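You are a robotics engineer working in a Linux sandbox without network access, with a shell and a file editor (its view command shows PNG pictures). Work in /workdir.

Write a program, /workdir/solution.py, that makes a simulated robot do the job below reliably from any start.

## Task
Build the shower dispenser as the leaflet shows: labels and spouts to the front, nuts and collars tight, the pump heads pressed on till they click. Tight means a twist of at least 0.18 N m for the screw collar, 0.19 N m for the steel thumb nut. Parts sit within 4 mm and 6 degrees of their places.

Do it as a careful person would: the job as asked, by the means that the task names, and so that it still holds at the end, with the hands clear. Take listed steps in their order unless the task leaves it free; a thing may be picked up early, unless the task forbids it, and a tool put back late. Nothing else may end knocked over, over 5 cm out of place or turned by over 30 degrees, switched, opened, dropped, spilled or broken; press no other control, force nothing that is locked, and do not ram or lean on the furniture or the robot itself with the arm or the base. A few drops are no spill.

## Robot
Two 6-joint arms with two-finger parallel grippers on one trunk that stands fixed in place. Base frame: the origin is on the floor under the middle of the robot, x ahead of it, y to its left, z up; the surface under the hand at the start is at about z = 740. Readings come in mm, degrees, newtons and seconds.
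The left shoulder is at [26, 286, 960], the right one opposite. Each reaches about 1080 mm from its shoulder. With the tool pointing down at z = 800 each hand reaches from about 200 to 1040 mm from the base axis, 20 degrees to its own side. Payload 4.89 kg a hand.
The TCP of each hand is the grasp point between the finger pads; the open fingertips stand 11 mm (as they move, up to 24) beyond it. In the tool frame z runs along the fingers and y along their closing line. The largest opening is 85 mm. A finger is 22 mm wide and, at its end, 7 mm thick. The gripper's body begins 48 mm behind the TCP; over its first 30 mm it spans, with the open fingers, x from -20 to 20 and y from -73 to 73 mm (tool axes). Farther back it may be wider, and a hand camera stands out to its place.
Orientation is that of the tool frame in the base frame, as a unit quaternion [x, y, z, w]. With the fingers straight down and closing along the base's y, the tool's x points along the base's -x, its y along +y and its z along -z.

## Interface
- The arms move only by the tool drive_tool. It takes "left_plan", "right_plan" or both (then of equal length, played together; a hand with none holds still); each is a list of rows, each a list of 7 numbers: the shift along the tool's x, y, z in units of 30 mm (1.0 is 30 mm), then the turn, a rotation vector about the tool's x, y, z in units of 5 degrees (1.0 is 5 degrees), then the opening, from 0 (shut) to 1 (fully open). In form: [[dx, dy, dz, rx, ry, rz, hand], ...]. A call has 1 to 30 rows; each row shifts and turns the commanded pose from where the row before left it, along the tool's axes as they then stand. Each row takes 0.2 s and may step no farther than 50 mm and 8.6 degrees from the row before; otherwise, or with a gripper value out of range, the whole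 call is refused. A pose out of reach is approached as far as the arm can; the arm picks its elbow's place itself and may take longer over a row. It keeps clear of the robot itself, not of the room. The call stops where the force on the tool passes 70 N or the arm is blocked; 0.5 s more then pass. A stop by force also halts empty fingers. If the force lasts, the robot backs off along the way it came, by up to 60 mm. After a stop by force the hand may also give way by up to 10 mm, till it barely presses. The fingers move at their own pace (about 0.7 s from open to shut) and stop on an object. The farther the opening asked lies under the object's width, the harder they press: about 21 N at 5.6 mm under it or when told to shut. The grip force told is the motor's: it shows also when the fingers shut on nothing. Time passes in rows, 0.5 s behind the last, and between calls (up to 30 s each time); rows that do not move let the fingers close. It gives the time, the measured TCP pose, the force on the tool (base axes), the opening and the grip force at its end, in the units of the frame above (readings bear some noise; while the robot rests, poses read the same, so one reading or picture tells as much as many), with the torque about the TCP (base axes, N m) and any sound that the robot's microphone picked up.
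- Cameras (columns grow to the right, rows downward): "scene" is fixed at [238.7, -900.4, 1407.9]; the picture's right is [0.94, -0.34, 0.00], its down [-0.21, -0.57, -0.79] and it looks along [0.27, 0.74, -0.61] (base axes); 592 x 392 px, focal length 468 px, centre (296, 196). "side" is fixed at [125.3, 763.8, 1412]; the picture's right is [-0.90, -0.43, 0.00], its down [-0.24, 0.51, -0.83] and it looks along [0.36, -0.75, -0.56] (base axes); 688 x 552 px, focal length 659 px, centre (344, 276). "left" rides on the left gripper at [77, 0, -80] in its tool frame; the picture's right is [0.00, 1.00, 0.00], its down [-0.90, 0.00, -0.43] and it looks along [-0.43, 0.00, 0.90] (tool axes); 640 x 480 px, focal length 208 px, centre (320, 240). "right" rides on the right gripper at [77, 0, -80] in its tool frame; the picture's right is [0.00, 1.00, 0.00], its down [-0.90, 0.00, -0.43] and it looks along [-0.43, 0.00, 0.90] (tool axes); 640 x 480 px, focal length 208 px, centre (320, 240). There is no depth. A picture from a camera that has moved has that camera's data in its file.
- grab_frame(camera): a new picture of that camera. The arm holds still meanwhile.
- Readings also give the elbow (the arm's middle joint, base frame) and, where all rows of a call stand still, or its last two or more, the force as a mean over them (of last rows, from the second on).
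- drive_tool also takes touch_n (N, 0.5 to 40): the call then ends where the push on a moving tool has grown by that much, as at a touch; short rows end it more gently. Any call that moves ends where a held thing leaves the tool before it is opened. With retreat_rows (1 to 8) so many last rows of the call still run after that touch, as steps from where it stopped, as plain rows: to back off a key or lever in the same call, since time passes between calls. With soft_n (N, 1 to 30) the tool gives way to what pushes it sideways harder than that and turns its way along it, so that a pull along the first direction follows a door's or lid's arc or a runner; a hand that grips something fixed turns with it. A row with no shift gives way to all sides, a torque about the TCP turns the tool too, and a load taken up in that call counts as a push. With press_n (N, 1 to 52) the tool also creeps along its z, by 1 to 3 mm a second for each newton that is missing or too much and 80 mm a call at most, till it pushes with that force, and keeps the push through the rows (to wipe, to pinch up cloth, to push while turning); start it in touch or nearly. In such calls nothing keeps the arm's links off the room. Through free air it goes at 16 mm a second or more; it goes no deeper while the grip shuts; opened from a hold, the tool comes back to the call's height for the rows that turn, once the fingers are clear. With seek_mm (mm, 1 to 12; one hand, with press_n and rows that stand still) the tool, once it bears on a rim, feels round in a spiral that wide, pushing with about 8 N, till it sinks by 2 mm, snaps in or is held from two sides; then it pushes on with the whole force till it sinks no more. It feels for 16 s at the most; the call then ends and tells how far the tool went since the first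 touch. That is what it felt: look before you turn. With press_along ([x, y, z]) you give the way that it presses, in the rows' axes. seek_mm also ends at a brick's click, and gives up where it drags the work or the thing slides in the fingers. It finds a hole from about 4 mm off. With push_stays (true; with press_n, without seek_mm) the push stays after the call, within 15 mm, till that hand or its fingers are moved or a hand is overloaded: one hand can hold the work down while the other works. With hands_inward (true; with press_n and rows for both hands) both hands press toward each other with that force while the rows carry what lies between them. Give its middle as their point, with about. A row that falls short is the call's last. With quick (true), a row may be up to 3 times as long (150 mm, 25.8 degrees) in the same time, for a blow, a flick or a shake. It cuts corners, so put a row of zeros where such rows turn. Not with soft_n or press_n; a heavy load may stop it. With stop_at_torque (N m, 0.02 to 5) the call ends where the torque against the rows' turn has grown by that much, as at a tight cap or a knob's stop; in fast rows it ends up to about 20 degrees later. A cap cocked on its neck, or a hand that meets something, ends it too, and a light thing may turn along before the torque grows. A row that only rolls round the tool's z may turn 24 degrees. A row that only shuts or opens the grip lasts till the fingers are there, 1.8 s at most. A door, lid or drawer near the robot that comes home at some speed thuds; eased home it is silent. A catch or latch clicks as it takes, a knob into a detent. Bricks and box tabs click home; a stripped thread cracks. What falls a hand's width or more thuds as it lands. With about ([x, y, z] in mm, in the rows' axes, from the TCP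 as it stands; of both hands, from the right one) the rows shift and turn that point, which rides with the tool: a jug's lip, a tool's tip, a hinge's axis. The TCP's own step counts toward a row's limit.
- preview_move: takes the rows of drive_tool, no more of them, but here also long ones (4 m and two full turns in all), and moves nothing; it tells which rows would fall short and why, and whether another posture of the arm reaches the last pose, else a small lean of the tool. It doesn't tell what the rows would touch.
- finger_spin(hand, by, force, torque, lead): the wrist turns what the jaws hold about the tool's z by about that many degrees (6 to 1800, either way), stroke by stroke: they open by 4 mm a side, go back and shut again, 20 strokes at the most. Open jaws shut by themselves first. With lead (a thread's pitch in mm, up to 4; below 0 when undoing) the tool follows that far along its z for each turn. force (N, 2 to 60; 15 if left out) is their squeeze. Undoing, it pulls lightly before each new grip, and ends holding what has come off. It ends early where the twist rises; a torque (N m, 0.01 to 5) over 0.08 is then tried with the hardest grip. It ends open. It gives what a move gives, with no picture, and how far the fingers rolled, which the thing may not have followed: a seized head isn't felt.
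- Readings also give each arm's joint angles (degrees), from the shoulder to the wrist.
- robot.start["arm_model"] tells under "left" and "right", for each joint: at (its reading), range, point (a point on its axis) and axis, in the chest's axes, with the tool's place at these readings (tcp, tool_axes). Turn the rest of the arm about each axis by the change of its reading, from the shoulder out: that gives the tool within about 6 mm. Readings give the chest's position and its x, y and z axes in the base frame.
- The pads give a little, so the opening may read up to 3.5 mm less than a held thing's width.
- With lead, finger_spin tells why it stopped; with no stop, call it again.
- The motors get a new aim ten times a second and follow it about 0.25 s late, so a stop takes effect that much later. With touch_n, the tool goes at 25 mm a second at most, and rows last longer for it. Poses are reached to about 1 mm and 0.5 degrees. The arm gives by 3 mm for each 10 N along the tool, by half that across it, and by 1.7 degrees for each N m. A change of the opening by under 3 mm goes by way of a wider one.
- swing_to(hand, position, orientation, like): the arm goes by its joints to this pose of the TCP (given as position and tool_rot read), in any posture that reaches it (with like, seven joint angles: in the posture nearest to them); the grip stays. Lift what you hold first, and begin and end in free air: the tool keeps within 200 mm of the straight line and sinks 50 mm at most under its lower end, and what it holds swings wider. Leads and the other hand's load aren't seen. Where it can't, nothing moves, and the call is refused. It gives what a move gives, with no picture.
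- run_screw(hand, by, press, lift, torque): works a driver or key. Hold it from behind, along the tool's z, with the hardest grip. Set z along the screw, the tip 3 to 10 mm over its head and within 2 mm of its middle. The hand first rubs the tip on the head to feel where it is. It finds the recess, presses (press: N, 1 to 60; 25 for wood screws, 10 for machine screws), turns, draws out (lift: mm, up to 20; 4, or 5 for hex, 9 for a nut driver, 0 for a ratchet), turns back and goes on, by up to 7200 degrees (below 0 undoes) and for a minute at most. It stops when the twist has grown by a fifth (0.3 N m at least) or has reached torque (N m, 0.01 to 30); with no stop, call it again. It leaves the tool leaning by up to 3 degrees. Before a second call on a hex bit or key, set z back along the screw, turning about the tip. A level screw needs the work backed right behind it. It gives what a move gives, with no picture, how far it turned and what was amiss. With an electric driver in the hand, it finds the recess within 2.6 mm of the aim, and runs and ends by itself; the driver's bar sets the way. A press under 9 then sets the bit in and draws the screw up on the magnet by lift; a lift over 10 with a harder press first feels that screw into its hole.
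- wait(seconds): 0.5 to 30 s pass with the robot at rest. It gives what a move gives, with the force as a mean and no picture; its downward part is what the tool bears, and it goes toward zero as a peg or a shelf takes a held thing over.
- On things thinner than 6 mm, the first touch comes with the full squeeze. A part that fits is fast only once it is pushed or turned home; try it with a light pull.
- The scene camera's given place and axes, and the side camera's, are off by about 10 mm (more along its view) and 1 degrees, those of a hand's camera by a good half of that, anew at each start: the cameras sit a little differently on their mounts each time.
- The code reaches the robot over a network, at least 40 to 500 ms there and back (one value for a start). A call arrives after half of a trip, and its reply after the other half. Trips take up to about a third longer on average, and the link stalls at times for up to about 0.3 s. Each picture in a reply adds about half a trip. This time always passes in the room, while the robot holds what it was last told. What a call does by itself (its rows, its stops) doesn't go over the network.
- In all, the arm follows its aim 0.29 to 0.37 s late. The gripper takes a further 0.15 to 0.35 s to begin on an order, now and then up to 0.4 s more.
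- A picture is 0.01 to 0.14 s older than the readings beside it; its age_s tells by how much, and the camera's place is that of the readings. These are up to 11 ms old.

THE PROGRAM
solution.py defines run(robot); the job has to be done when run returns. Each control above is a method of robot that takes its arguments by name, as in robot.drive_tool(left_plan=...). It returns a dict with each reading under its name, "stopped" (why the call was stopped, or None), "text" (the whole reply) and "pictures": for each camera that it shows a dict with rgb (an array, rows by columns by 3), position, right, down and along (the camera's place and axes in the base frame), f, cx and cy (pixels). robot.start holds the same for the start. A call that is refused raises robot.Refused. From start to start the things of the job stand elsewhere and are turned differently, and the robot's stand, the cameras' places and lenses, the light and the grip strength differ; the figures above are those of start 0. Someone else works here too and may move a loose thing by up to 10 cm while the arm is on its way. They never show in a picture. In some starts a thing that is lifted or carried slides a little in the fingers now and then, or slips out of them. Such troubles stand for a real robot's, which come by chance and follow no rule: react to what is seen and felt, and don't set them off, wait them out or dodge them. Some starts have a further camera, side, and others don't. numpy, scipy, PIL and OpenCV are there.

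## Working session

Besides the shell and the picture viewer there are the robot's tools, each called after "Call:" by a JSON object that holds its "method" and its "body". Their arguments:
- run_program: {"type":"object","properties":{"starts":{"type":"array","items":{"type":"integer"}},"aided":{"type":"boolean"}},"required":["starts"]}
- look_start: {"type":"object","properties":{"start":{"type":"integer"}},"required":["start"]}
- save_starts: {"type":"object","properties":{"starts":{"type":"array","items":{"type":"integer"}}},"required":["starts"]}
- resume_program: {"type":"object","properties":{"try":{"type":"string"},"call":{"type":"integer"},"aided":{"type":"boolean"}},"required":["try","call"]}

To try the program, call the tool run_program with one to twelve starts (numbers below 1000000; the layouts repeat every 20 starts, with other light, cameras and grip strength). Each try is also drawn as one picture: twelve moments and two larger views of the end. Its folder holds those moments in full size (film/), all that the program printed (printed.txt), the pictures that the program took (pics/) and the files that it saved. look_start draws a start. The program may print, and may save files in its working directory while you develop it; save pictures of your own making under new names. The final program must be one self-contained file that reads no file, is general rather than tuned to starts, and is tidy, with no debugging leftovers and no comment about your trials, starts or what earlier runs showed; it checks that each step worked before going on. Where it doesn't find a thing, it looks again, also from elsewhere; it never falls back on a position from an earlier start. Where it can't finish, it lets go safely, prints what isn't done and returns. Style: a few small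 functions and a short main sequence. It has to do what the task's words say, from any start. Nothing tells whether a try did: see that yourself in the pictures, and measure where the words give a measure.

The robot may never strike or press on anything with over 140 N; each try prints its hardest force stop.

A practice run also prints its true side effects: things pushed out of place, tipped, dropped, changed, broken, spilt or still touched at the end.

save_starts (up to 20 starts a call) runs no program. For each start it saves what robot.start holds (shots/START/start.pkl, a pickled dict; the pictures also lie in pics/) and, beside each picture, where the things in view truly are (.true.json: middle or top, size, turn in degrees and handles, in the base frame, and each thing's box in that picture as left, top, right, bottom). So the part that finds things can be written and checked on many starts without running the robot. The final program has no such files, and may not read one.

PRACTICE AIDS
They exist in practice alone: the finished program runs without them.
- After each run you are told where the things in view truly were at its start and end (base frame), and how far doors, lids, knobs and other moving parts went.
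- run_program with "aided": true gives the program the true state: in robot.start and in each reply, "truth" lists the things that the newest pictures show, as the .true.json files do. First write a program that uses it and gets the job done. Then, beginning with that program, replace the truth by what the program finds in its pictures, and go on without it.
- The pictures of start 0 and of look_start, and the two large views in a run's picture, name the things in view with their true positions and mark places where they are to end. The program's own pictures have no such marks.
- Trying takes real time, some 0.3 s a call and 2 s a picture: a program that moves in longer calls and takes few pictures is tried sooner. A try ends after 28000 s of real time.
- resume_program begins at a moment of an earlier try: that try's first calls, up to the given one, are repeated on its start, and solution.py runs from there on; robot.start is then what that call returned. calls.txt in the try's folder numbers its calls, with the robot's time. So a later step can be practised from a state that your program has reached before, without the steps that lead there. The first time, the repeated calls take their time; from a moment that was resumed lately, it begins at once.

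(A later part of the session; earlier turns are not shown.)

Call:
{"method": "run_program", "body": {"starts": [410,411,412,413,414,415,416,417,418,419], "aided": true}}

```text
start 410: the program ran to its end; ended at 3104 s after 1240 calls; force stops 0; side effects: none; picture: runs/037_start410/film.png
truly, at the start (base frame, mm): dispenser bracket middle [687.0, -61.0, 799.0], turned -88.0 degrees; orange shampoo bottle middle [502.0, 539.0, 796.0], turned -87.0 degrees; pump middle [599.0, -140.0, 809.0], turned -90.0 degrees; cream conditioner bottle middle [599.0, 169.0, 796.0], turned 169.0 degrees; pump middle [599.0, -200.0, 809.0], turned -90.0 degrees; green body wash bottle middle [653.0, 568.0, 796.0], turned -74.0 degrees; pump middle [599.0, -260.0, 809.0], turned -90.0 degrees; lock bar middle [464.0, 100.0, 756.0], turned -90.0 degrees; screw collar middle [569.0, -84.0, 749.0], turned -114.0 degrees; pump head middle [487.0, 310.0, 750.0], turned 138.0 degrees; screw collar middle [496.0, -165.0, 749.0], turned -120.0 degrees; pump head middle [581.0, 266.0, 750.0], turned -110.0 degrees; screw collar middle [419.0, -229.0, 749.0], turned -103.0 degrees; pump head middle [463.0, 465.0, 750.0], turned -90.0 degrees; steel thumb nut middle [644.0, 335.0, 747.0], turned -117.0 degrees; steel thumb nut middle [640.0, 410.0, 747.0], turned -76.0 degrees
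truly, at the end (base frame, mm): dispenser bracket middle [688.0, -61.0, 799.0], turned -88.0 degrees; orange shampoo bottle middle [683.0, 17.0, 804.0], turned -90.0 degrees; pump middle [599.0, -140.0, 809.0], turned -90.0 degrees; cream conditioner bottle middle [686.0, -61.0, 804.0], turned -88.0 degrees; pump middle [599.0, -200.0, 809.0], turned -90.0 degrees; green body wash bottle middle [688.0, -139.0, 804.0], turned -89.0 degrees; pump middle [599.0, -260.0, 809.0], turned -90.0 degrees; lock bar middle [686.0, -61.0, 837.0], turned -89.0 degrees; screw collar middle [569.0, -84.0, 749.0], turned -114.0 degrees; pump head middle [487.0, 310.0, 750.0], turned 138.0 degrees; screw collar middle [496.0, -165.0, 749.0], turned -120.0 degrees; pump head middle [581.0, 266.0, 750.0], turned -110.0 degrees; screw collar middle [419.0, -229.0, 749.0], turned -103.0 degrees; pump head middle [463.0, 465.0, 750.0], turned -90.0 degrees; steel thumb nut middle [644.0, 335.0, 747.0], turned -117.0 degrees; steel thumb nut middle [682.0, 76.0, 848.0], turned -132.0 degrees
Trouble: the bottle was let fall.
Trouble: the nut was let fall.
Trouble: the fingers have missed the nut.
Trouble: the fingers have missed the nut.
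Trouble: the nut has not run home on its thread.
Trouble: the fingers have missed the nut.
Trouble: the nut is not seen where it was.
Trouble: no hand can get at the nut.
Trouble: no hand can get at the nut.
The dispenser is not finished: a nut could not be fitted. Still to fit: nut, nut, pump, pump, pump, collar, collar, collar, head, head, head.

start 411: the program ran to its end; ended at 826 s after 319 calls; force stops 0; side effects: none; picture: runs/037_start411/film.png
truly, at the start (base frame, mm): dispenser bracket middle [788.0, 58.0, 799.0], turned 84.0 degrees; orange shampoo bottle middle [719.0, 423.0, 796.0], turned 59.0 degrees; pump middle [749.0, -240.0, 809.0], turned -90.0 degrees; cream conditioner bottle middle [884.0, 355.0, 796.0], turned 138.0 degrees; pump middle [749.0, -300.0, 809.0], turned -90.0 degrees; green body wash bottle middle [768.0, 304.0, 796.0], turned 12.0 degrees; pump middle [749.0, -360.0, 809.0], turned -90.0 degrees; lock bar middle [614.0, 0.0, 756.0], turned -90.0 degrees; screw collar middle [673.0, -112.0, 749.0], turned -81.0 degrees; pump head middle [688.0, 164.0, 750.0], turned 178.0 degrees; screw collar middle [559.0, -282.0, 749.0], turned 149.0 degrees; pump head middle [570.0, 227.0, 750.0], turned -118.0 degrees; screw collar middle [664.0, -308.0, 749.0], turned -51.0 degrees; pump head middle [694.0, 345.0, 750.0], turned -100.0 degrees; steel thumb nut middle [667.0, 287.0, 747.0], turned -92.0 degrees; steel thumb nut middle [794.0, 380.0, 747.0], turned -113.0 degrees
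truly, at the end (base frame, mm): dispenser bracket middle [788.0, 58.0, 799.0], turned 84.0 degrees; orange shampoo bottle middle [782.0, -19.0, 804.0], turned 84.0 degrees; pump middle [749.0, -240.0, 809.0], turned -90.0 degrees; cream conditioner bottle middle [790.0, 58.0, 804.0], turned 83.0 degrees; pump middle [749.0, -300.0, 809.0], turned -90.0 degrees; green body wash bottle middle [799.0, 135.0, 804.0], turned 86.0 degrees; pump middle [749.0, -360.0, 809.0], turned -90.0 degrees; lock bar middle [709.0, 25.0, 744.0], turned -87.0 degrees; screw collar middle [673.0, -112.0, 749.0], turned -81.0 degrees; pump head middle [650.0, 164.0, 750.0], turned 141.0 degrees; screw collar middle [559.0, -282.0, 749.0], turned 149.0 degrees; pump head middle [570.0, 227.0, 750.0], turned -118.0 degrees; screw collar middle [664.0, -308.0, 749.0], turned -51.0 degrees; pump head middle [694.0, 345.0, 750.0], turned -100.0 degrees; steel thumb nut middle [667.0, 287.0, 747.0], turned -92.0 degrees; steel thumb nut middle [794.0, 380.0, 747.0], turned -113.0 degrees
Trouble: the bar was let fall.
Trouble: no hand can get at the bar.
Trouble: no hand can get at the bar.
Trouble: no hand can get at the bar.
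Trouble: no hand can get at the bar.
Trouble: no hand can get at the bar.
Trouble: no hand can get at the bar.
Trouble: no hand can get at the bar.
The dispenser is not finished: a bar could not be fitted. Still to fit: bar, nut, nut, pump, pump, pump, collar, collar, collar, head, head, head.

start 412: the program ran to its end; ended at 2160 s after 1107 calls; force stops 0; side effects: none; picture: runs/037_start412/film.png
truly, at the start (base frame, mm): dispenser bracket middle [673.0, -37.0, 799.0], turned -60.0 degrees; orange shampoo bottle middle [606.0, 366.0, 796.0], turned -99.0 degrees; pump middle [649.0, -290.0, 809.0], turned -90.0 degrees; cream conditioner bottle middle [768.0, 297.0, 796.0], turned -125.0 degrees; pump middle [649.0, -350.0, 809.0], turned -90.0 degrees; green body wash bottle middle [760.0, 171.0, 796.0], turned -94.0 degrees; pump middle [649.0, -410.0, 809.0], turned -90.0 degrees; lock bar middle [514.0, -50.0, 756.0], turned -90.0 degrees; screw collar middle [480.0, -279.0, 749.0], turned -96.0 degrees; pump head middle [548.0, 170.0, 750.0], turned -97.0 degrees; screw collar middle [461.0, -346.0, 749.0], turned -91.0 degrees; pump head middle [548.0, 275.0, 750.0], turned -123.0 degrees; screw collar middle [582.0, -367.0, 749.0], turned -80.0 degrees; pump head middle [480.0, 246.0, 750.0], turned -95.0 degrees; steel thumb nut middle [633.0, 163.0, 747.0], turned -14.0 degrees; steel thumb nut middle [692.0, 234.0, 747.0], turned -81.0 degrees
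truly, at the end (base frame, mm): dispenser bracket middle [672.0, -37.0, 799.0], turned -60.0 degrees; orange shampoo bottle middle [632.0, 30.0, 804.0], turned -58.0 degrees; pump middle [711.0, -106.0, 830.0], turned -90.0 degrees; cream conditioner bottle middle [670.0, -37.0, 804.0], turned -61.0 degrees; pump middle [632.0, 30.0, 830.0], turned -60.0 degrees; green body wash bottle middle [711.0, -106.0, 804.0], turned -61.0 degrees; pump middle [670.0, -38.0, 830.0], turned 91.0 degrees; lock bar middle [670.0, -38.0, 837.0], turned -60.0 degrees; screw collar middle [670.0, -37.0, 857.0], turned -81.0 degrees; pump head middle [622.0, 24.0, 891.0], turned -60.0 degrees; screw collar middle [632.0, 30.0, 857.0], turned -65.0 degrees; pump head middle [660.0, -44.0, 891.0], turned -60.0 degrees; screw collar middle [711.0, -106.0, 857.0], turned -80.0 degrees; pump head middle [701.0, -111.0, 891.0], turned -60.0 degrees; steel thumb nut middle [739.0, -156.0, 848.0], turned 97.0 degrees; steel thumb nut middle [602.0, 81.0, 848.0], turned -125.0 degrees
Trouble: the bottle was let fall.
Trouble: the nut was let fall.
Trouble: the pump was let fall.
Trouble: the pump was let fall.
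Trouble: the head was let fall.
The dispenser is built.

start 413: the program ran to its end; ended at 1267 s after 439 calls; force stops 0; side effects: none; picture: runs/037_start413/film.png
truly, at the start (base frame, mm): dispenser bracket middle [510.0, -34.0, 799.0], turned -83.0 degrees; orange shampoo bottle middle [387.0, 419.0, 796.0], turned -13.0 degrees; pump middle [549.0, -290.0, 809.0], turned -90.0 degrees; cream conditioner bottle middle [570.0, 411.0, 796.0], turned 165.0 degrees; pump middle [549.0, -350.0, 809.0], turned -90.0 degrees; green body wash bottle middle [621.0, 147.0, 796.0], turned 83.0 degrees; pump middle [549.0, -410.0, 809.0], turned -90.0 degrees; lock bar middle [414.0, -50.0, 756.0], turned -90.0 degrees; screw collar middle [431.0, -248.0, 749.0], turned -84.0 degrees; pump head middle [517.0, 249.0, 750.0], turned -106.0 degrees; screw collar middle [381.0, -339.0, 749.0], turned -117.0 degrees; pump head middle [378.0, 219.0, 750.0], turned -135.0 degrees; screw collar middle [447.0, -422.0, 749.0], turned -30.0 degrees; pump head middle [435.0, 325.0, 750.0], turned -49.0 degrees; steel thumb nut middle [466.0, 200.0, 747.0], turned 81.0 degrees; steel thumb nut middle [566.0, 324.0, 747.0], turned -116.0 degrees
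truly, at the end (base frame, mm): dispenser bracket middle [519.0, -33.0, 799.0], turned -83.0 degrees; orange shampoo bottle middle [509.0, 44.0, 804.0], turned -84.0 degrees; pump middle [549.0, -290.0, 809.0], turned -90.0 degrees; cream conditioner bottle middle [517.0, -33.0, 804.0], turned -84.0 degrees; pump middle [549.0, -350.0, 809.0], turned -90.0 degrees; green body wash bottle middle [527.0, -111.0, 804.0], turned -83.0 degrees; pump middle [549.0, -410.0, 809.0], turned -90.0 degrees; lock bar middle [474.0, -41.0, 758.0], turned -83.0 degrees; screw collar middle [431.0, -248.0, 749.0], turned -84.0 degrees; pump head middle [517.0, 249.0, 750.0], turned -106.0 degrees; screw collar middle [381.0, -339.0, 749.0], turned -117.0 degrees; pump head middle [378.0, 219.0, 750.0], turned -135.0 degrees; screw collar middle [447.0, -422.0, 749.0], turned -30.0 degrees; pump head middle [435.0, 325.0, 750.0], turned -49.0 degrees; steel thumb nut middle [466.0, 200.0, 747.0], turned 81.0 degrees; steel thumb nut middle [566.0, 324.0, 747.0], turned -116.0 degrees
Trouble: the bottle was let fall.
Trouble: the bar was let fall.
Trouble: no hand can get at the bar.
The dispenser is not finished: a bar could not be fitted. Still to fit: bar, nut, nut, pump, pump, pump, collar, collar, collar, head, head, head.

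start 414: the program ran to its end; ended at 1625 s after 800 calls; force stops 0; side effects: none; picture: runs/037_start414/film.png
truly, at the start (base frame, mm): dispenser bracket middle [560.0, 18.0, 799.0], turned -90.0 degrees; orange shampoo bottle middle [586.0, 228.0, 796.0], turned -34.0 degrees; pump middle [549.0, -190.0, 809.0], turned -90.0 degrees; cream conditioner bottle middle [613.0, 491.0, 796.0], turned -13.0 degrees; pump middle [549.0, -250.0, 809.0], turned -90.0 degrees; green body wash bottle middle [665.0, 171.0, 796.0], turned -173.0 degrees; pump middle [549.0, -310.0, 809.0], turned -90.0 degrees; lock bar middle [414.0, 50.0, 756.0], turned -90.0 degrees; screw collar middle [411.0, -158.0, 749.0], turned -81.0 degrees; pump head middle [491.0, 250.0, 750.0], turned -88.0 degrees; screw collar middle [471.0, -261.0, 749.0], turned 137.0 degrees; pump head middle [525.0, 404.0, 750.0], turned -122.0 degrees; screw collar middle [389.0, -213.0, 749.0], turned -73.0 degrees; pump head middle [367.0, 434.0, 750.0], turned 154.0 degrees; steel thumb nut middle [618.0, 310.0, 747.0], turned -62.0 degrees; steel thumb nut middle [483.0, 328.0, 747.0], turned -74.0 degrees
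truly, at the end (base frame, mm): dispenser bracket middle [559.0, 17.0, 799.0], turned -90.0 degrees; orange shampoo bottle middle [557.0, 95.0, 804.0], turned -87.0 degrees; pump middle [557.0, 17.0, 830.0], turned -65.0 degrees; cream conditioner bottle middle [557.0, 17.0, 804.0], turned -90.0 degrees; pump middle [557.0, 96.0, 830.0], turned -106.0 degrees; green body wash bottle middle [557.0, -61.0, 804.0], turned -88.0 degrees; pump middle [557.0, -60.0, 830.0], turned -57.0 degrees; lock bar middle [556.0, 18.0, 837.0], turned -90.0 degrees; screw collar middle [557.0, -61.0, 857.0], turned -82.0 degrees; pump head middle [546.0, -61.0, 891.0], turned -89.0 degrees; screw collar middle [557.0, 95.0, 857.0], turned 157.0 degrees; pump head middle [545.0, 17.0, 891.0], turned -90.0 degrees; screw collar middle [557.0, 17.0, 857.0], turned -87.0 degrees; pump head middle [545.0, 96.0, 891.0], turned -89.0 degrees; steel thumb nut middle [556.0, 154.0, 848.0], turned -107.0 degrees; steel thumb nut middle [558.0, -120.0, 848.0], turned -122.0 degrees
Trouble: the pump was let fall.
The dispenser is built.

start 415: the program ran to its end; ended at 3717 s after 1345 calls; force stops 0; side effects: none; picture: runs/037_start415/film.png
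truly, at the start (base frame, mm): dispenser bracket middle [587.0, -43.0, 799.0], turned 96.0 degrees; orange shampoo bottle middle [629.0, 443.0, 796.0], turned -154.0 degrees; pump middle [599.0, -240.0, 809.0], turned -90.0 degrees; cream conditioner bottle middle [838.0, 220.0, 796.0], turned 27.0 degrees; pump middle [599.0, -300.0, 809.0], turned -90.0 degrees; green body wash bottle middle [545.0, 476.0, 796.0], turned -179.0 degrees; pump middle [599.0, -360.0, 809.0], turned -90.0 degrees; lock bar middle [464.0, 0.0, 756.0], turned -90.0 degrees; screw collar middle [403.0, -221.0, 749.0], turned -85.0 degrees; pump head middle [588.0, 211.0, 750.0], turned -60.0 degrees; screw collar middle [473.0, -283.0, 749.0], turned 7.0 degrees; pump head middle [445.0, 279.0, 750.0], turned -77.0 degrees; screw collar middle [424.0, -381.0, 749.0], turned -68.0 degrees; pump head middle [503.0, 421.0, 750.0], turned -93.0 degrees; steel thumb nut middle [518.0, 220.0, 747.0], turned -73.0 degrees; steel thumb nut middle [571.0, 376.0, 747.0], turned -106.0 degrees
truly, at the end (base frame, mm): dispenser bracket middle [587.0, -43.0, 799.0], turned 96.0 degrees; orange shampoo bottle middle [597.0, -121.0, 804.0], turned 97.0 degrees; pump middle [771.0, -98.0, 749.0], turned 19.0 degrees; cream conditioner bottle middle [588.0, -44.0, 804.0], turned 96.0 degrees; pump middle [580.0, 34.0, 830.0], turned -62.0 degrees; green body wash bottle middle [580.0, 34.0, 804.0], turned 96.0 degrees; pump middle [599.0, -360.0, 809.0], turned -90.0 degrees; lock bar middle [589.0, -43.0, 837.0], turned -84.0 degrees; screw collar middle [403.0, -221.0, 749.0], turned -85.0 degrees; pump head middle [590.0, 188.0, 750.0], turned -20.0 degrees; screw collar middle [473.0, -283.0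, 749.0], turned 7.0 degrees; pump head middle [445.0, 279.0, 750.0], turned -77.0 degrees; screw collar middle [424.0, -381.0, 749.0], turned -68.0 degrees; pump head middle [503.0, 421.0, 750.0], turned -93.0 degrees; steel thumb nut middle [574.0, 93.0, 848.0], turned -108.0 degrees; steel thumb nut middle [604.0, -179.0, 848.0], turned -174.0 degrees
Trouble: the bottle was let fall.
Trouble: the nut was let fall.
Trouble: the pump was let fall.
Trouble: the left arm fell short: None.
Trouble: no hand can get at the pump.
Trouble: no hand can get at the pump.
Trouble: no hand can get at the pump.
Trouble: no hand can get at the pump.
Trouble: no hand can get at the pump.
Trouble: no hand can get at the pump.
The dispenser is not finished: a pump could not be fitted. Still to fit: pump, pump, collar, collar, collar, head, head, head.

start 416: the program ran to its end; ended at 565 s after 301 calls; force stops 0; side effects: none; picture: runs/037_start416/film.png
truly, at the start (base frame, mm): dispenser bracket middle [681.0, 16.0, 799.0], turned -76.0 degrees; orange shampoo bottle middle [719.0, 336.0, 796.0], turned -136.0 degrees; pump middle [699.0, -190.0, 809.0], turned -90.0 degrees; cream conditioner bottle middle [782.0, 438.0, 796.0], turned -53.0 degrees; pump middle [699.0, -250.0, 809.0], turned -90.0 degrees; green body wash bottle middle [663.0, 483.0, 796.0], turned -37.0 degrees; pump middle [699.0, -310.0, 809.0], turned -90.0 degrees; lock bar middle [564.0, 50.0, 756.0], turned -90.0 degrees; screw collar middle [529.0, -167.0, 749.0], turned -97.0 degrees; pump head middle [571.0, 258.0, 750.0], turned -114.0 degrees; screw collar middle [586.0, -257.0, 749.0], turned -171.0 degrees; pump head middle [529.0, 341.0, 750.0], turned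 -86.0 degrees; screw collar middle [655.0, -357.0, 749.0], turned -92.0 degrees; pump head middle [561.0, 480.0, 750.0], turned -67.0 degrees; steel thumb nut middle [712.0, 224.0, 747.0], turned -113.0 degrees; steel thumb nut middle [625.0, 384.0, 747.0], turned -104.0 degrees
truly, at the end (base frame, mm): dispenser bracket middle [681.0, 16.0, 799.0], turned -76.0 degrees; orange shampoo bottle middle [660.0, 91.0, 804.0], turned -74.0 degrees; pump middle [699.0, -190.0, 809.0], turned -90.0 degrees; cream conditioner bottle middle [505.0, -333.0, 796.0], turned 30.0 degrees; pump middle [699.0, -250.0, 809.0], turned -90.0 degrees; green body wash bottle middle [663.0, 483.0, 796.0], turned -37.0 degrees; pump middle [699.0, -310.0, 809.0], turned -90.0 degrees; lock bar middle [564.0, 50.0, 756.0], turned -90.0 degrees; screw collar middle [529.0, -167.0, 749.0], turned -97.0 degrees; pump head middle [571.0, 258.0, 750.0], turned -114.0 degrees; screw collar middle [586.0, -257.0, 749.0], turned -171.0 degrees; pump head middle [529.0, 341.0, 750.0], turned -86.0 degrees; screw collar middle [655.0, -357.0, 749.0], turned -92.0 degrees; pump head middle [561.0, 480.0, 750.0], turned -67.0 degrees; steel thumb nut middle [711.0, 224.0, 747.0], turned -113.0 degrees; steel thumb nut middle [625.0, 384.0, 747.0], turned -104.0 degrees
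Trouble: the bottle was let fall.
Trouble: the fingers have missed the bottle.
Trouble: the bottle was let fall.
Trouble: the right arm fell short: None.
Trouble: the right arm fell short: None.
Trouble: the right arm fell short: None.
Trouble: the right arm fell short: None.
Trouble: the right arm fell short: None.
Trouble: the right arm fell short: None.
Trouble: the right arm fell short: None.
The dispenser is not finished: a bottle could not be fitted. Still to fit: bottle, bottle, bar, nut, nut, pump, pump, pump, collar, collar, collar, head, head, head.

start 417: the program ran to its end; ended at 4970 s after 1780 calls; force stops 0; side effects: none; picture: runs/037_start417/film.png
truly, at the start (base frame, mm): dispenser bracket middle [656.0, 70.0, 799.0], turned 85.0 degrees; orange shampoo bottle middle [547.0, 223.0, 796.0], turned 174.0 degrees; pump middle [599.0, -190.0, 809.0], turned -90.0 degrees; cream conditioner bottle middle [598.0, 352.0, 796.0], turned 109.0 degrees; pump middle [599.0, -250.0, 809.0], turned -90.0 degrees; green body wash bottle middle [621.0, 509.0, 796.0], turned 46.0 degrees; pump middle [599.0, -310.0, 809.0], turned -90.0 degrees; lock bar middle [464.0, 50.0, 756.0], turned -90.0 degrees; screw collar middle [527.0, -40.0, 749.0], turned -86.0 degrees; pump head middle [445.0, 285.0, 750.0], turned -109.0 degrees; screw collar middle [448.0, -206.0, 749.0], turned -105.0 degrees; pump head middle [477.0, 366.0, 750.0], turned -108.0 degrees; screw collar middle [443.0, -281.0, 749.0], turned -81.0 degrees; pump head middle [448.0, 470.0, 750.0], turned -107.0 degrees; steel thumb nut middle [613.0, 268.0, 747.0], turned -94.0 degrees; steel thumb nut middle [662.0, 392.0, 747.0], turned -72.0 degrees
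truly, at the end (base frame, mm): dispenser bracket middle [656.0, 71.0, 799.0], turned 86.0 degrees; orange shampoo bottle middle [652.0, -8.0, 804.0], turned 87.0 degrees; pump middle [651.0, -7.0, 830.0], turned -73.0 degrees; cream conditioner bottle middle [658.0, 70.0, 804.0], turned 88.0 degrees; pump middle [663.0, 148.0, 830.0], turned -60.0 degrees; green body wash bottle middle [663.0, 148.0, 804.0], turned 86.0 degrees; pump middle [658.0, 71.0, 830.0], turned 9.0 degrees; lock bar middle [657.0, 71.0, 837.0], turned -94.0 degrees; screw collar middle [652.0, -8.0, 857.0], turned -103.0 degrees; pump head middle [674.0, 177.0, 851.0], turned -109.0 degrees; screw collar middle [658.0, 70.0, 857.0], turned -93.0 degrees; pump head middle [477.0, 366.0, 750.0], turned -108.0 degrees; screw collar middle [663.0, 148.0, 857.0], turned -73.0 degrees; pump head middle [676.0, 144.0, 890.0], turned 71.0 degrees; steel thumb nut middle [668.0, 207.0, 848.0], turned -43.0 degrees; steel thumb nut middle [647.0, -66.0, 848.0], turned 152.0 degrees
Trouble: the bottle was let fall.
Trouble: the nut was let fall.
Trouble: the pump has left the fingers.
Trouble: the head was let fall.
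Trouble: the head is not where it was.
Trouble: the head is not where it was.
Trouble: no hand can get at the head.
Trouble: no hand can get at the head.
Trouble: no hand can get at the head.
Trouble: no hand can get at the head.
Trouble: no hand can get at the head.
Trouble: the head is not where it was.
Trouble: no hand can get at the head.
The dispenser is not finished: a head could not be fitted. Still to fit: head, head.

start 418: the program ran to its end; ended at 1510 s after 715 calls; force stops 0; side effects: none; picture: runs/037_start418/film.png
truly, at the start (base frame, mm): dispenser bracket middle [526.0, 54.0, 799.0], turned 88.0 degrees; orange shampoo bottle middle [401.0, 516.0, 796.0], turned 12.0 degrees; pump middle [549.0, -190.0, 809.0], turned -90.0 degrees; cream conditioner bottle middle [530.0, 505.0, 796.0], turned 60.0 degrees; pump middle [549.0, -250.0, 809.0], turned -90.0 degrees; green body wash bottle middle [674.0, 151.0, 796.0], turned -170.0 degrees; pump middle [549.0, -310.0, 809.0], turned -90.0 degrees; lock bar middle [414.0, 50.0, 756.0], turned -90.0 degrees; screw collar middle [368.0, -172.0, 749.0], turned -98.0 degrees; pump head middle [458.0, 273.0, 750.0], turned -87.0 degrees; screw collar middle [371.0, -252.0, 749.0], turned 98.0 degrees; pump head middle [376.0, 249.0, 750.0], turned -100.0 degrees; screw collar middle [371.0, -317.0, 749.0], turned -73.0 degrees; pump head middle [437.0, 399.0, 750.0], turned -98.0 degrees; steel thumb nut middle [494.0, 345.0, 747.0], turned -108.0 degrees; steel thumb nut middle [524.0, 406.0, 747.0], turned -87.0 degrees
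truly, at the end (base frame, mm): dispenser bracket middle [526.0, 54.0, 799.0], turned 87.0 degrees; orange shampoo bottle middle [525.0, -24.0, 804.0], turned 85.0 degrees; pump middle [525.0, -24.0, 830.0], turned -79.0 degrees; cream conditioner bottle middle [529.0, 54.0, 804.0], turned 88.0 degrees; pump middle [532.0, 131.0, 830.0], turned -58.0 degrees; green body wash bottle middle [532.0, 131.0, 804.0], turned 89.0 degrees; pump middle [529.0, 54.0, 830.0], turned -55.0 degrees; lock bar middle [528.0, 53.0, 837.0], turned -93.0 degrees; screw collar middle [532.0, 131.0, 857.0], turned -84.0 degrees; pump head middle [540.0, 54.0, 891.0], turned 87.0 degrees; screw collar middle [525.0, -24.0, 857.0], turned 105.0 degrees; pump head middle [536.0, -25.0, 891.0], turned 86.0 degrees; screw collar middle [529.0, 54.0, 857.0], turned -45.0 degrees; pump head middle [544.0, 131.0, 891.0], turned 88.0 degrees; steel thumb nut middle [534.0, 191.0, 848.0], turned -171.0 degrees; steel thumb nut middle [522.0, -83.0, 848.0], turned -178.0 degrees
The dispenser is built.

start 419: the program ran to its end; ended at 2098 s after 846 calls; force stops 0; side effects: none; picture: runs/037_start419/film.png
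truly, at the start (base frame, mm): dispenser bracket middle [631.0, -35.0, 799.0], turned -91.0 degrees; orange shampoo bottle middle [742.0, 152.0, 796.0], turned 20.0 degrees; pump middle [649.0, -240.0, 809.0], turned -90.0 degrees; cream conditioner bottle middle [834.0, 354.0, 796.0], turned -37.0 degrees; pump middle [649.0, -300.0, 809.0], turned -90.0 degrees; green body wash bottle middle [747.0, 278.0, 796.0], turned -59.0 degrees; pump middle [649.0, -360.0, 809.0], turned -90.0 degrees; lock bar middle [514.0, 0.0, 756.0], turned -90.0 degrees; screw collar middle [470.0, -223.0, 749.0], turned -120.0 degrees; pump head middle [536.0, 227.0, 750.0], turned -87.0 degrees; screw collar middle [460.0, -303.0, 749.0], turned -85.0 degrees; pump head middle [638.0, 246.0, 750.0], turned -137.0 degrees; screw collar middle [584.0, -331.0, 749.0], turned -79.0 degrees; pump head middle [547.0, 430.0, 750.0], turned -99.0 degrees; steel thumb nut middle [631.0, 163.0, 747.0], turned -78.0 degrees; steel thumb nut middle [636.0, 323.0, 747.0], turned -76.0 degrees
truly, at the end (base frame, mm): dispenser bracket middle [631.0, -35.0, 799.0], turned -91.0 degrees; orange shampoo bottle middle [630.0, 44.0, 804.0], turned -91.0 degrees; pump middle [630.0, -35.0, 830.0], turned -59.0 degrees; cream conditioner bottle middle [629.0, -35.0, 804.0], turned -88.0 degrees; pump middle [630.0, 43.0, 830.0], turned -62.0 degrees; green body wash bottle middle [628.0, -113.0, 804.0], turned -90.0 degrees; pump middle [628.0, -113.0, 830.0], turned -78.0 degrees; lock bar middle [630.0, -34.0, 837.0], turned -91.0 degrees; screw collar middle [630.0, 44.0, 857.0], turned -107.0 degrees; pump head middle [627.0, -6.0, 851.0], turned -99.0 degrees; screw collar middle [629.0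, -35.0, 857.0], turned -72.0 degrees; pump head middle [618.0, 43.0, 891.0], turned -91.0 degrees; screw collar middle [628.0, -113.0, 857.0], turned -73.0 degrees; pump head middle [547.0, 430.0, 750.0], turned -99.0 degrees; steel thumb nut middle [627.0, -172.0, 848.0], turned -72.0 degrees; steel thumb nut middle [631.0, 102.0, 848.0], turned -113.0 degrees
Trouble: the nut was let fall.
Trouble: the head was let fall.
Trouble: the head is not where it was.
Trouble: no hand can get at the head.
Trouble: no hand can get at the head.
Trouble: no hand can get at the head.
Trouble: no hand can get at the head.
Trouble: the head is not where it was.
Trouble: the head is not seen where it was.
The dispenser is not finished: a head could not be fitted. Still to fit: head, head.
```

```bash
cd /workdir; cp solution_036.py solution.py; for r in 416 411 413; do echo == $r; awk '/DROP/{n++} n>=(R==411?1:2)' R=$r runs/037_start$r/log.txt | grep -v "touch_n" | cut -c1-210 | head -24; done
```

```text
== 416
[366 #187] DROP bottle (750.9,311.8,883.7 y-59.8 t0.0)
[366 #187] PRINT Trouble: the bottle was let fall.
[366 #187] recover 
[366 #187] find bottle
[375 #193] identify bottle 150 q 0.67 (856.9,331.4,765.6 y28.5 t90.1)  err[-0.7, -0.7, 0.4] Tyaw 119.0 Ttilt 90
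[398 #200] identify bottle 30 q 0.93 (857.6,331.2,764.6 y28.7 t89.7)  err[-0.1, -0.8, -0.1] Tyaw 119.0 Ttilt 90
[412 #204] spot_assembly r8 True sc 0.78 q 0.72 (679.3,16.0,740.0 y-75.7 t0.0) err[0.2, 0.5, -0.2] Tyaw -76.0 Ttilt 0
[415 #207] spot bottle r12 True sc 0.78 q 0.84 (857.5,331.2,764.6 y28.9 t89.7) err[-0.2, -0.6, -0.1] Tyaw 119.0 Ttilt 90
[415 #207] relay 
[415 #207] grasp left (-6.6,0.0,18.0 y0.0 t90.0) w50 hand (873.3,339.9,771.3 y28.9 t179.7) twist 25
[419 #209] spot bottle r12 True sc 0.78 q 0.59 (857.3,331.9,764.6 y28.5 t89.7) err[-0.3, -0.2, -0.1] Tyaw 119.0 Ttilt 90
[429 #216] set_down (464.1,-230.2,764.3 y-45.0 t90.0) hand (476.0,-242.1,770.1 y-45.3 t179.2) twist 3
[436 #220] regard bottle slid 0.7 sc 0 q 0.91 w 50.2 in hand [-67.9, 0.5, 7.9] lean x-57.3 y0.4 turn -0.2 (464.9,-230.4,813.4 y-45.2 t91.4) err[0.6, -1.3, -2.0] Tyaw 45.0 Ttilt 90
[444 #228] regard bottle slid 0.2 sc 0 q 1.00 w 50.2 in hand [-67.9, 0.4, 7.8] lean x-57.3 y0.3 turn -0.2 (464.7,-230.3,788.9 y-45.2 t89.8) err[0.3, -1.2, -0.9] Tyaw 45.0 Ttilt 89
[448 #230] offer bottle rests 0.1 off 1.0
[451 #232] find bottle
[469 #242] identify bottle 150 q 0.81 (464.3,-228.0,763.0 y-45.3 t88.2)  err[-0.3, -0.1, -0.3] Tyaw 45.0 Ttilt 90
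[490 #248] identify bottle 30 q 0.78 (463.9,-229.4,765.5 y-44.6 t90.5)  err[-0.1, -0.9, 0.0] Tyaw 45.0 Ttilt 90
[504 #252] spot_assembly r8 True sc 0.78 q 0.73 (678.9,15.9,740.0 y-75.7 t0.0) err[-0.2, 0.4, -0.2] Tyaw -76.0 Ttilt 0
[510 #256] spot bottle r12 True sc 0.78 q 0.75 (462.4,-228.2,765.5 y-44.6 t90.5) err[-1.5, 0.3, 0.0] Tyaw 45.0 Ttilt 90
[510 #256] spot collar r12 True sc 0.52 q 0.89 (585.1,-256.9,740.0 y-90.2 t0.0) err[-0.9, 0.1, 0.0] Tyaw -171.0 Ttilt 0
[510 #256] spot collar r12 True sc 0.43 q 0.77 (528.7,-167.0,740.0 y-85.0 t0.0) err[-0.3, -0.0, 0.0] Tyaw -97.0 Ttilt 0
[510 #256] relay 
[510 #256] grasp right (-5.4,0.0,65.9 y-0.0 t126.0) w50 hand (509.4,-274.5,770.3 y-44.6 t143.5) twist -30
== 411
[318 #167] DROP bar (720.2,35.0,871.9 y-94.0 t0.3)
[318 #167] PRINT Trouble: the bar was let fall.
[318 #167] recover 
[322 #169] find bar
[332 #175] identify bar 150 q 0.79 (709.4,25.1,739.9 y93.0 t2.2)  err[0.3, 0.1, -0.1] Tyaw -87.0 Ttilt 0
[363 #181] identify bar 30 q 0.77 (709.4,25.1,740.0 y93.0 t1.5)  err[0.3, 0.1, -0.0] Tyaw -87.0 Ttilt 0
[383 #185] spot_assembly r8 True sc 0.8 q 0.67 (790.2,58.0,740.0 y83.8 t0.0) err[0.2, 0.2, -0.2] Tyaw 84.0 Ttilt 0
[387 #188] spot bar r12 True sc 0.62 q 0.71 (709.3,24.9,740.0 y93.0 t0.0) err[0.3, -0.1, 0.0] Tyaw -87.0 Ttilt 0
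[387 #188] spot collar r12 True sc 0.42 q 0.73 (673.1,-112.5,740.0 y-87.9 t0.0) err[0.1, -0.5, 0.0] Tyaw -81.0 Ttilt 0
[387 #188] spot head r12 False sc 0.16 q 0.25 (688.0,152.5,740.0 y177.8 t0.0) err[38.5, 0.2, -0.4] Tyaw 141.0 Ttilt 0
[387 #188] spot head r120 True sc 0.59 q 0.78 (642.7,154.9,740.0 y141.0 t0.0) err[0.1, -0.0, -0.4] Tyaw 141.0 Ttilt 0
[387 #188] relay 
[387 #188] PRINT Trouble: no hand can get at the bar.
[387 #188] recover 
[391 #190] find bar
[403 #196] identify bar 150 q 0.81 (709.5,25.2,740.0 y-87.0 t2.5)  err[0.4, 0.1, 0.0] Tyaw -87.0 Ttilt 0
[434 #202] identify bar 30 q 0.81 (709.4,25.1,740.0 y93.0 t2.0)  err[0.3, 0.1, -0.0] Tyaw -87.0 Ttilt 0
[453 #206] spot_assembly r8 True sc 0.81 q 0.66 (790.2,58.3,740.0 y83.9 t0.0) err[0.2, 0.5, -0.2] Tyaw 84.0 Ttilt 0
[457 #209] spot bar r12 True sc 0.64 q 0.75 (709.5,25.2,740.0 y93.0 t0.0) err[0.5, 0.2, 0.0] Tyaw -87.0 Ttilt 0
[457 #209] spot collar r12 True sc 0.41 q 0.7 (673.5,-112.4,740.0 y-84.2 t0.0) err[0.5, -0.4, 0.0] Tyaw -81.0 Ttilt 0
[457 #209] spot head r12 True sc 0.6 q 0.81 (642.9,155.1,740.0 y140.9 t0.0) err[0.3, 0.2, -0.4] Tyaw 141.0 Ttilt 0
[457 #209] relay 
[457 #209] PRINT Trouble: no hand can get at the bar.
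[457 #209] recover 
== 413
[423 #219] DROP bar (518.7,-33.8,892.8 y-83.9 t0.5)
[423 #219] PRINT Trouble: the bar was let fall.
[423 #219] recover 
[426 #221] find bar
[443 #230] identify bar 150 q 0.26 (479.6,-61.2,773.5 y-83.3 t13.8)  err[5.5, -21.1, 19.4] Tyaw -83.0 Ttilt 52
[473 #236] identify bar 30 q 0.26 (473.2,-42.5,770.8 y-83.3 t18.5)  err[-1.6, -2.4, 16.6] Tyaw -83.0 Ttilt 52
[503 #242] identify bar 150 q 0.23 (476.8,-83.5,836.8 y-83.4 t18.9)  err[4.1, -42.4, 82.6] Tyaw -83.0 Ttilt 52
[535 #249] identify bar 150 q 0.22 (482.4,-102.3,771.9 y-83.3 t15.0)  err[7.9, -62.2, 17.8] Tyaw -83.0 Ttilt 52
[567 #256] identify bar 150 q 0.36 (737.1,-75.6,757.8 y102.7 t83.4)  err[266.9, -35.8, 0.2] Tyaw -83.0 Ttilt 52
[599 #262] identify bar 30 q 0.35 (726.3,-102.4,755.0 y83.4 t71.5)  err[255.9, -62.6, -1.8] Tyaw -83.0 Ttilt 52
[633 #273] identify bar 150 q 0.18 (389.7,211.3,753.6 y-6.9 t19.7)  err[-84.2, 251.0, -0.6] Tyaw -83.0 Ttilt 52
[670 #283] identify bar 150 q 0.22 (894.3,-372.8,752.0 y74.4 t3.5)  err[420.1, -331.7, -2.0] Tyaw -83.0 Ttilt 52
[706 #294] identify bar 150 q 0.18 (935.4,202.8,826.4 y89.3 t11.2)  err[462.2, 243.8, 72.3] Tyaw -83.0 Ttilt 52
[742 #303] identify bar 150 q 0.14 (391.2,-372.5,772.5 y-40.4 t14.9)  err[-81.7, -331.5, 18.4] Tyaw -83.0 Ttilt 52
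[776 #312] identify bar 150 q 0.22 (542.8,656.4,765.0 y-0.0 t36.3)  err[69.6, 695.2, 10.2] Tyaw -83.0 Ttilt 52
[812 #322] identify bar 150 q 0.15 (925.0,-647.6,819.6 y2.4 t30.7)  err[453.0, -606.6, 65.0] Tyaw -83.0 Ttilt 52
[845 #331] identify bar 150 q 0.21 (711.2,657.2,764.5 y-0.0 t34.2)  err[237.9, 696.0, 9.8] Tyaw -83.0 Ttilt 52
[871 #336] spot_assembly r8 True sc 0.72 q 0.57 (517.0,-33.6,740.0 y-83.3 t0.0) err[0.0, -0.3, -0.2] Tyaw -83.0 Ttilt 0
[875 #339] spot bar r12 True sc 0.72 q 0.67 (739.2,-103.4,755.0 y85.9 t71.5) err[268.8, -63.4, -1.8] Tyaw -83.0 Ttilt 52
[875 #339] relay 
[875 #339] PRINT Trouble: no hand can get at the bar.
[875 #339] recover 
[879 #341] find bar
[890 #347] identify bar 150 q 0.26 (789.0,-27.3,779.6 y74.7 t14.0)  err[314.7, 14.6, 25.5] Tyaw -83.0 Ttilt 52
```

```bash
cd /workdir; grep -h -A3 "DROP" runs/037_*/log.txt | grep -E "DROP" | cut -c1-100; for r in 417 419; do echo == $r; awk '/DROP head/{n++} n>=1' runs/037_start$r/log.txt | grep -E "DROP|identify|PRINT|grasp|spot head" | cut -c1-170 | head -14; done
```

```text
[143 #75] DROP bottle (503.4,537.6,848.1 y-88.9 t0.0)
[574 #351] DROP nut (682.0,147.3,889.3 y-112.4 t0.6)
[318 #167] DROP bar (720.2,35.0,871.9 y-94.0 t0.3)
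[129 #71] DROP bottle (606.7,366.2,883.0 y-99.4 t0.0)
[709 #364] DROP nut (694.2,4.4,880.7 y-57.6 t0.0)
[1064 #506] DROP pump (662.8,-240.7,898.2 y-77.7 t0.4)
[1261 #623] DROP pump (647.5,-289.7,812.5 y-85.5 t0.6)
[1880 #943] DROP head (582.6,109.6,910.6 y-81.0 t0.0)
[160 #81] DROP bottle (384.0,420.2,884.3 y-15.4 t0.0)
[423 #219] DROP bar (518.7,-33.8,892.8 y-83.9 t0.5)
[732 #290] DROP pump (565.8,59.3,916.1 y-107.1 t0.4)
[194 #112] DROP bottle (728.3,193.0,788.6 y-31.0 t0.5)
[468 #286] DROP nut (585.5,202.7,866.9 y-104.4 t0.6)
[1006 #444] DROP pump (602.7,-37.0,922.4 y-69.1 t0.6)
[128 #69] DROP bottle (718.0,334.2,884.3 y-136.3 t0.4)
[366 #187] DROP bottle (750.9,311.8,883.7 y-59.8 t0.0)
[214 #122] DROP bottle (632.0,192.3,883.8 y95.8 t0.2)
[481 #281] DROP nut (660.0,53.8,903.8 y-126.3 t0.5)
[1848 #772] DROP head (679.8,146.8,949.2 y85.1 t0.3)
[575 #252] DROP nut (596.1,-63.7,877.0 y-51.0 t0.5)
[1446 #617] DROP head (643.4,-39.1,951.8 y-90.6 t0.7)
== 417
[1848 #772] DROP head (679.8,146.8,949.2 y85.1 t0.3)
[1848 #772] PRINT Trouble: the head was let fall.
[1865 #781] identify head 150 q 0.61 (684.5,213.4,760.4 y1.0 t88.6)  err[20.4, 24.9, -90.4] Tyaw -109.0 Ttilt 180
[1888 #788] identify head 30 q 0.79 (698.0,179.7,702.2 y1.6 t90.3)  err[14.6, -9.2, -148.8] Tyaw -109.0 Ttilt 180
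[1899 #790] spot head r12 False sc 0.07 q 0.0 (698.0,179.7,702.2 y1.6 t90.3) err[14.6, -9.2, -148.8] Tyaw -109.0 Ttilt 180
[1901 #792] spot head r12 False sc 0.07 q 0.0 (698.0,179.7,702.2 y1.6 t90.3) err[14.6, -9.2, -148.8] Tyaw -109.0 Ttilt 180
[1906 #794] spot head r12 False sc 0.07 q 0.0 (698.0,179.7,702.2 y1.6 t90.3) err[14.6, -9.2, -148.8] Tyaw -109.0 Ttilt 180
[1906 #794] PRINT Trouble: the head is not where it was.
[1917 #802] identify head 150 q 0.60 (756.7,277.1,744.8 y-0.7 t115.3)  err[73.9, 87.9, -108.0] Tyaw -109.0 Ttilt 180
[1939 #808] identify head 30 q 0.45 (758.9,247.2,751.6 y3.8 t85.5)  err[76.1, 58.0, -101.1] Tyaw -109.0 Ttilt 180
[1966 #814] identify head 150 q 0.55 (768.5,183.3,740.7 y-167.9 t97.1)  err[82.7, 15.7, -108.9] Tyaw -109.0 Ttilt 180
[1990 #820] identify head 30 q 0.58 (753.6,210.2,750.7 y-1.5 t93.2)  err[89.0, 21.2, -100.9] Tyaw -109.0 Ttilt 180
[2019 #828] identify head 150 q 0.45 (356.5,176.8,764.3 y-141.3 t117.4)  err[-116.5, -183.8, 0.6] Tyaw -108.0 Ttilt 0
[2046 #835] identify head 30 q 0.36 (343.5,175.3,742.3 y170.8 t75.9)  err[-122.5, -180.6, -10.1] Tyaw -108.0 Ttilt 0
== 419
[1446 #617] DROP head (643.4,-39.1,951.8 y-90.6 t0.7)
[1446 #617] PRINT Trouble: the head was let fall.
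[1463 #626] identify head 150 q 0.68 (655.6,-152.7,770.4 y-178.2 t82.9)  err[18.7, -135.4, -79.4] Tyaw -99.0 Ttilt 0
[1487 #633] identify head 30 q 0.62 (643.6,-184.2,755.2 y-176.8 t94.4)  err[25.5, -166.0, -96.7] Tyaw -99.0 Ttilt 0
[1512 #641] identify head 150 q 0.62 (638.0,-6.8,842.2 y-96.9 t4.7)  err[-0.2, -0.0, 1.4] Tyaw -99.0 Ttilt 0
[1536 #647] identify head 30 q 0.82 (651.4,5.3,758.3 y179.3 t77.4)  err[15.1, 23.1, -90.6] Tyaw -99.0 Ttilt 0
[1556 #652] spot head r12 False sc 0.04 q 0.0 (651.4,5.3,758.3 y179.3 t77.4) err[15.1, 23.1, -90.6] Tyaw -99.0 Ttilt 0
[1562 #655] spot head r12 False sc 0.04 q 0.0 (651.4,5.3,758.3 y179.3 t77.4) err[15.1, 23.1, -90.6] Tyaw -99.0 Ttilt 0
[1568 #658] spot head r12 False sc 0.04 q 0.0 (651.4,5.3,758.3 y179.3 t77.4) err[15.1, 23.1, -90.6] Tyaw -99.0 Ttilt 0
[1568 #658] PRINT Trouble: the head is not where it was.
[1580 #666] identify head 150 q 0.77 (617.0,-63.6,756.7 y178.1 t97.7)  err[-19.1, -45.5, -95.4] Tyaw -99.0 Ttilt 0
[1610 #677] identify head 30 q 0.63 (596.6,-65.9,760.0 y177.9 t91.9)  err[-20.3, -48.5, -91.3] Tyaw -99.0 Ttilt 0
[1633 #683] identify head 150 q 0.62 (638.6,-7.2,841.9 y-97.8 t2.3)  err[0.3, 0.0, 0.9] Tyaw -99.0 Ttilt 0
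[1660 #691] identify head 30 q 0.66 (617.0,6.2,761.1 y-177.5 t96.7)  err[-20.1, 23.4, -91.0] Tyaw -99.0 Ttilt 0
```

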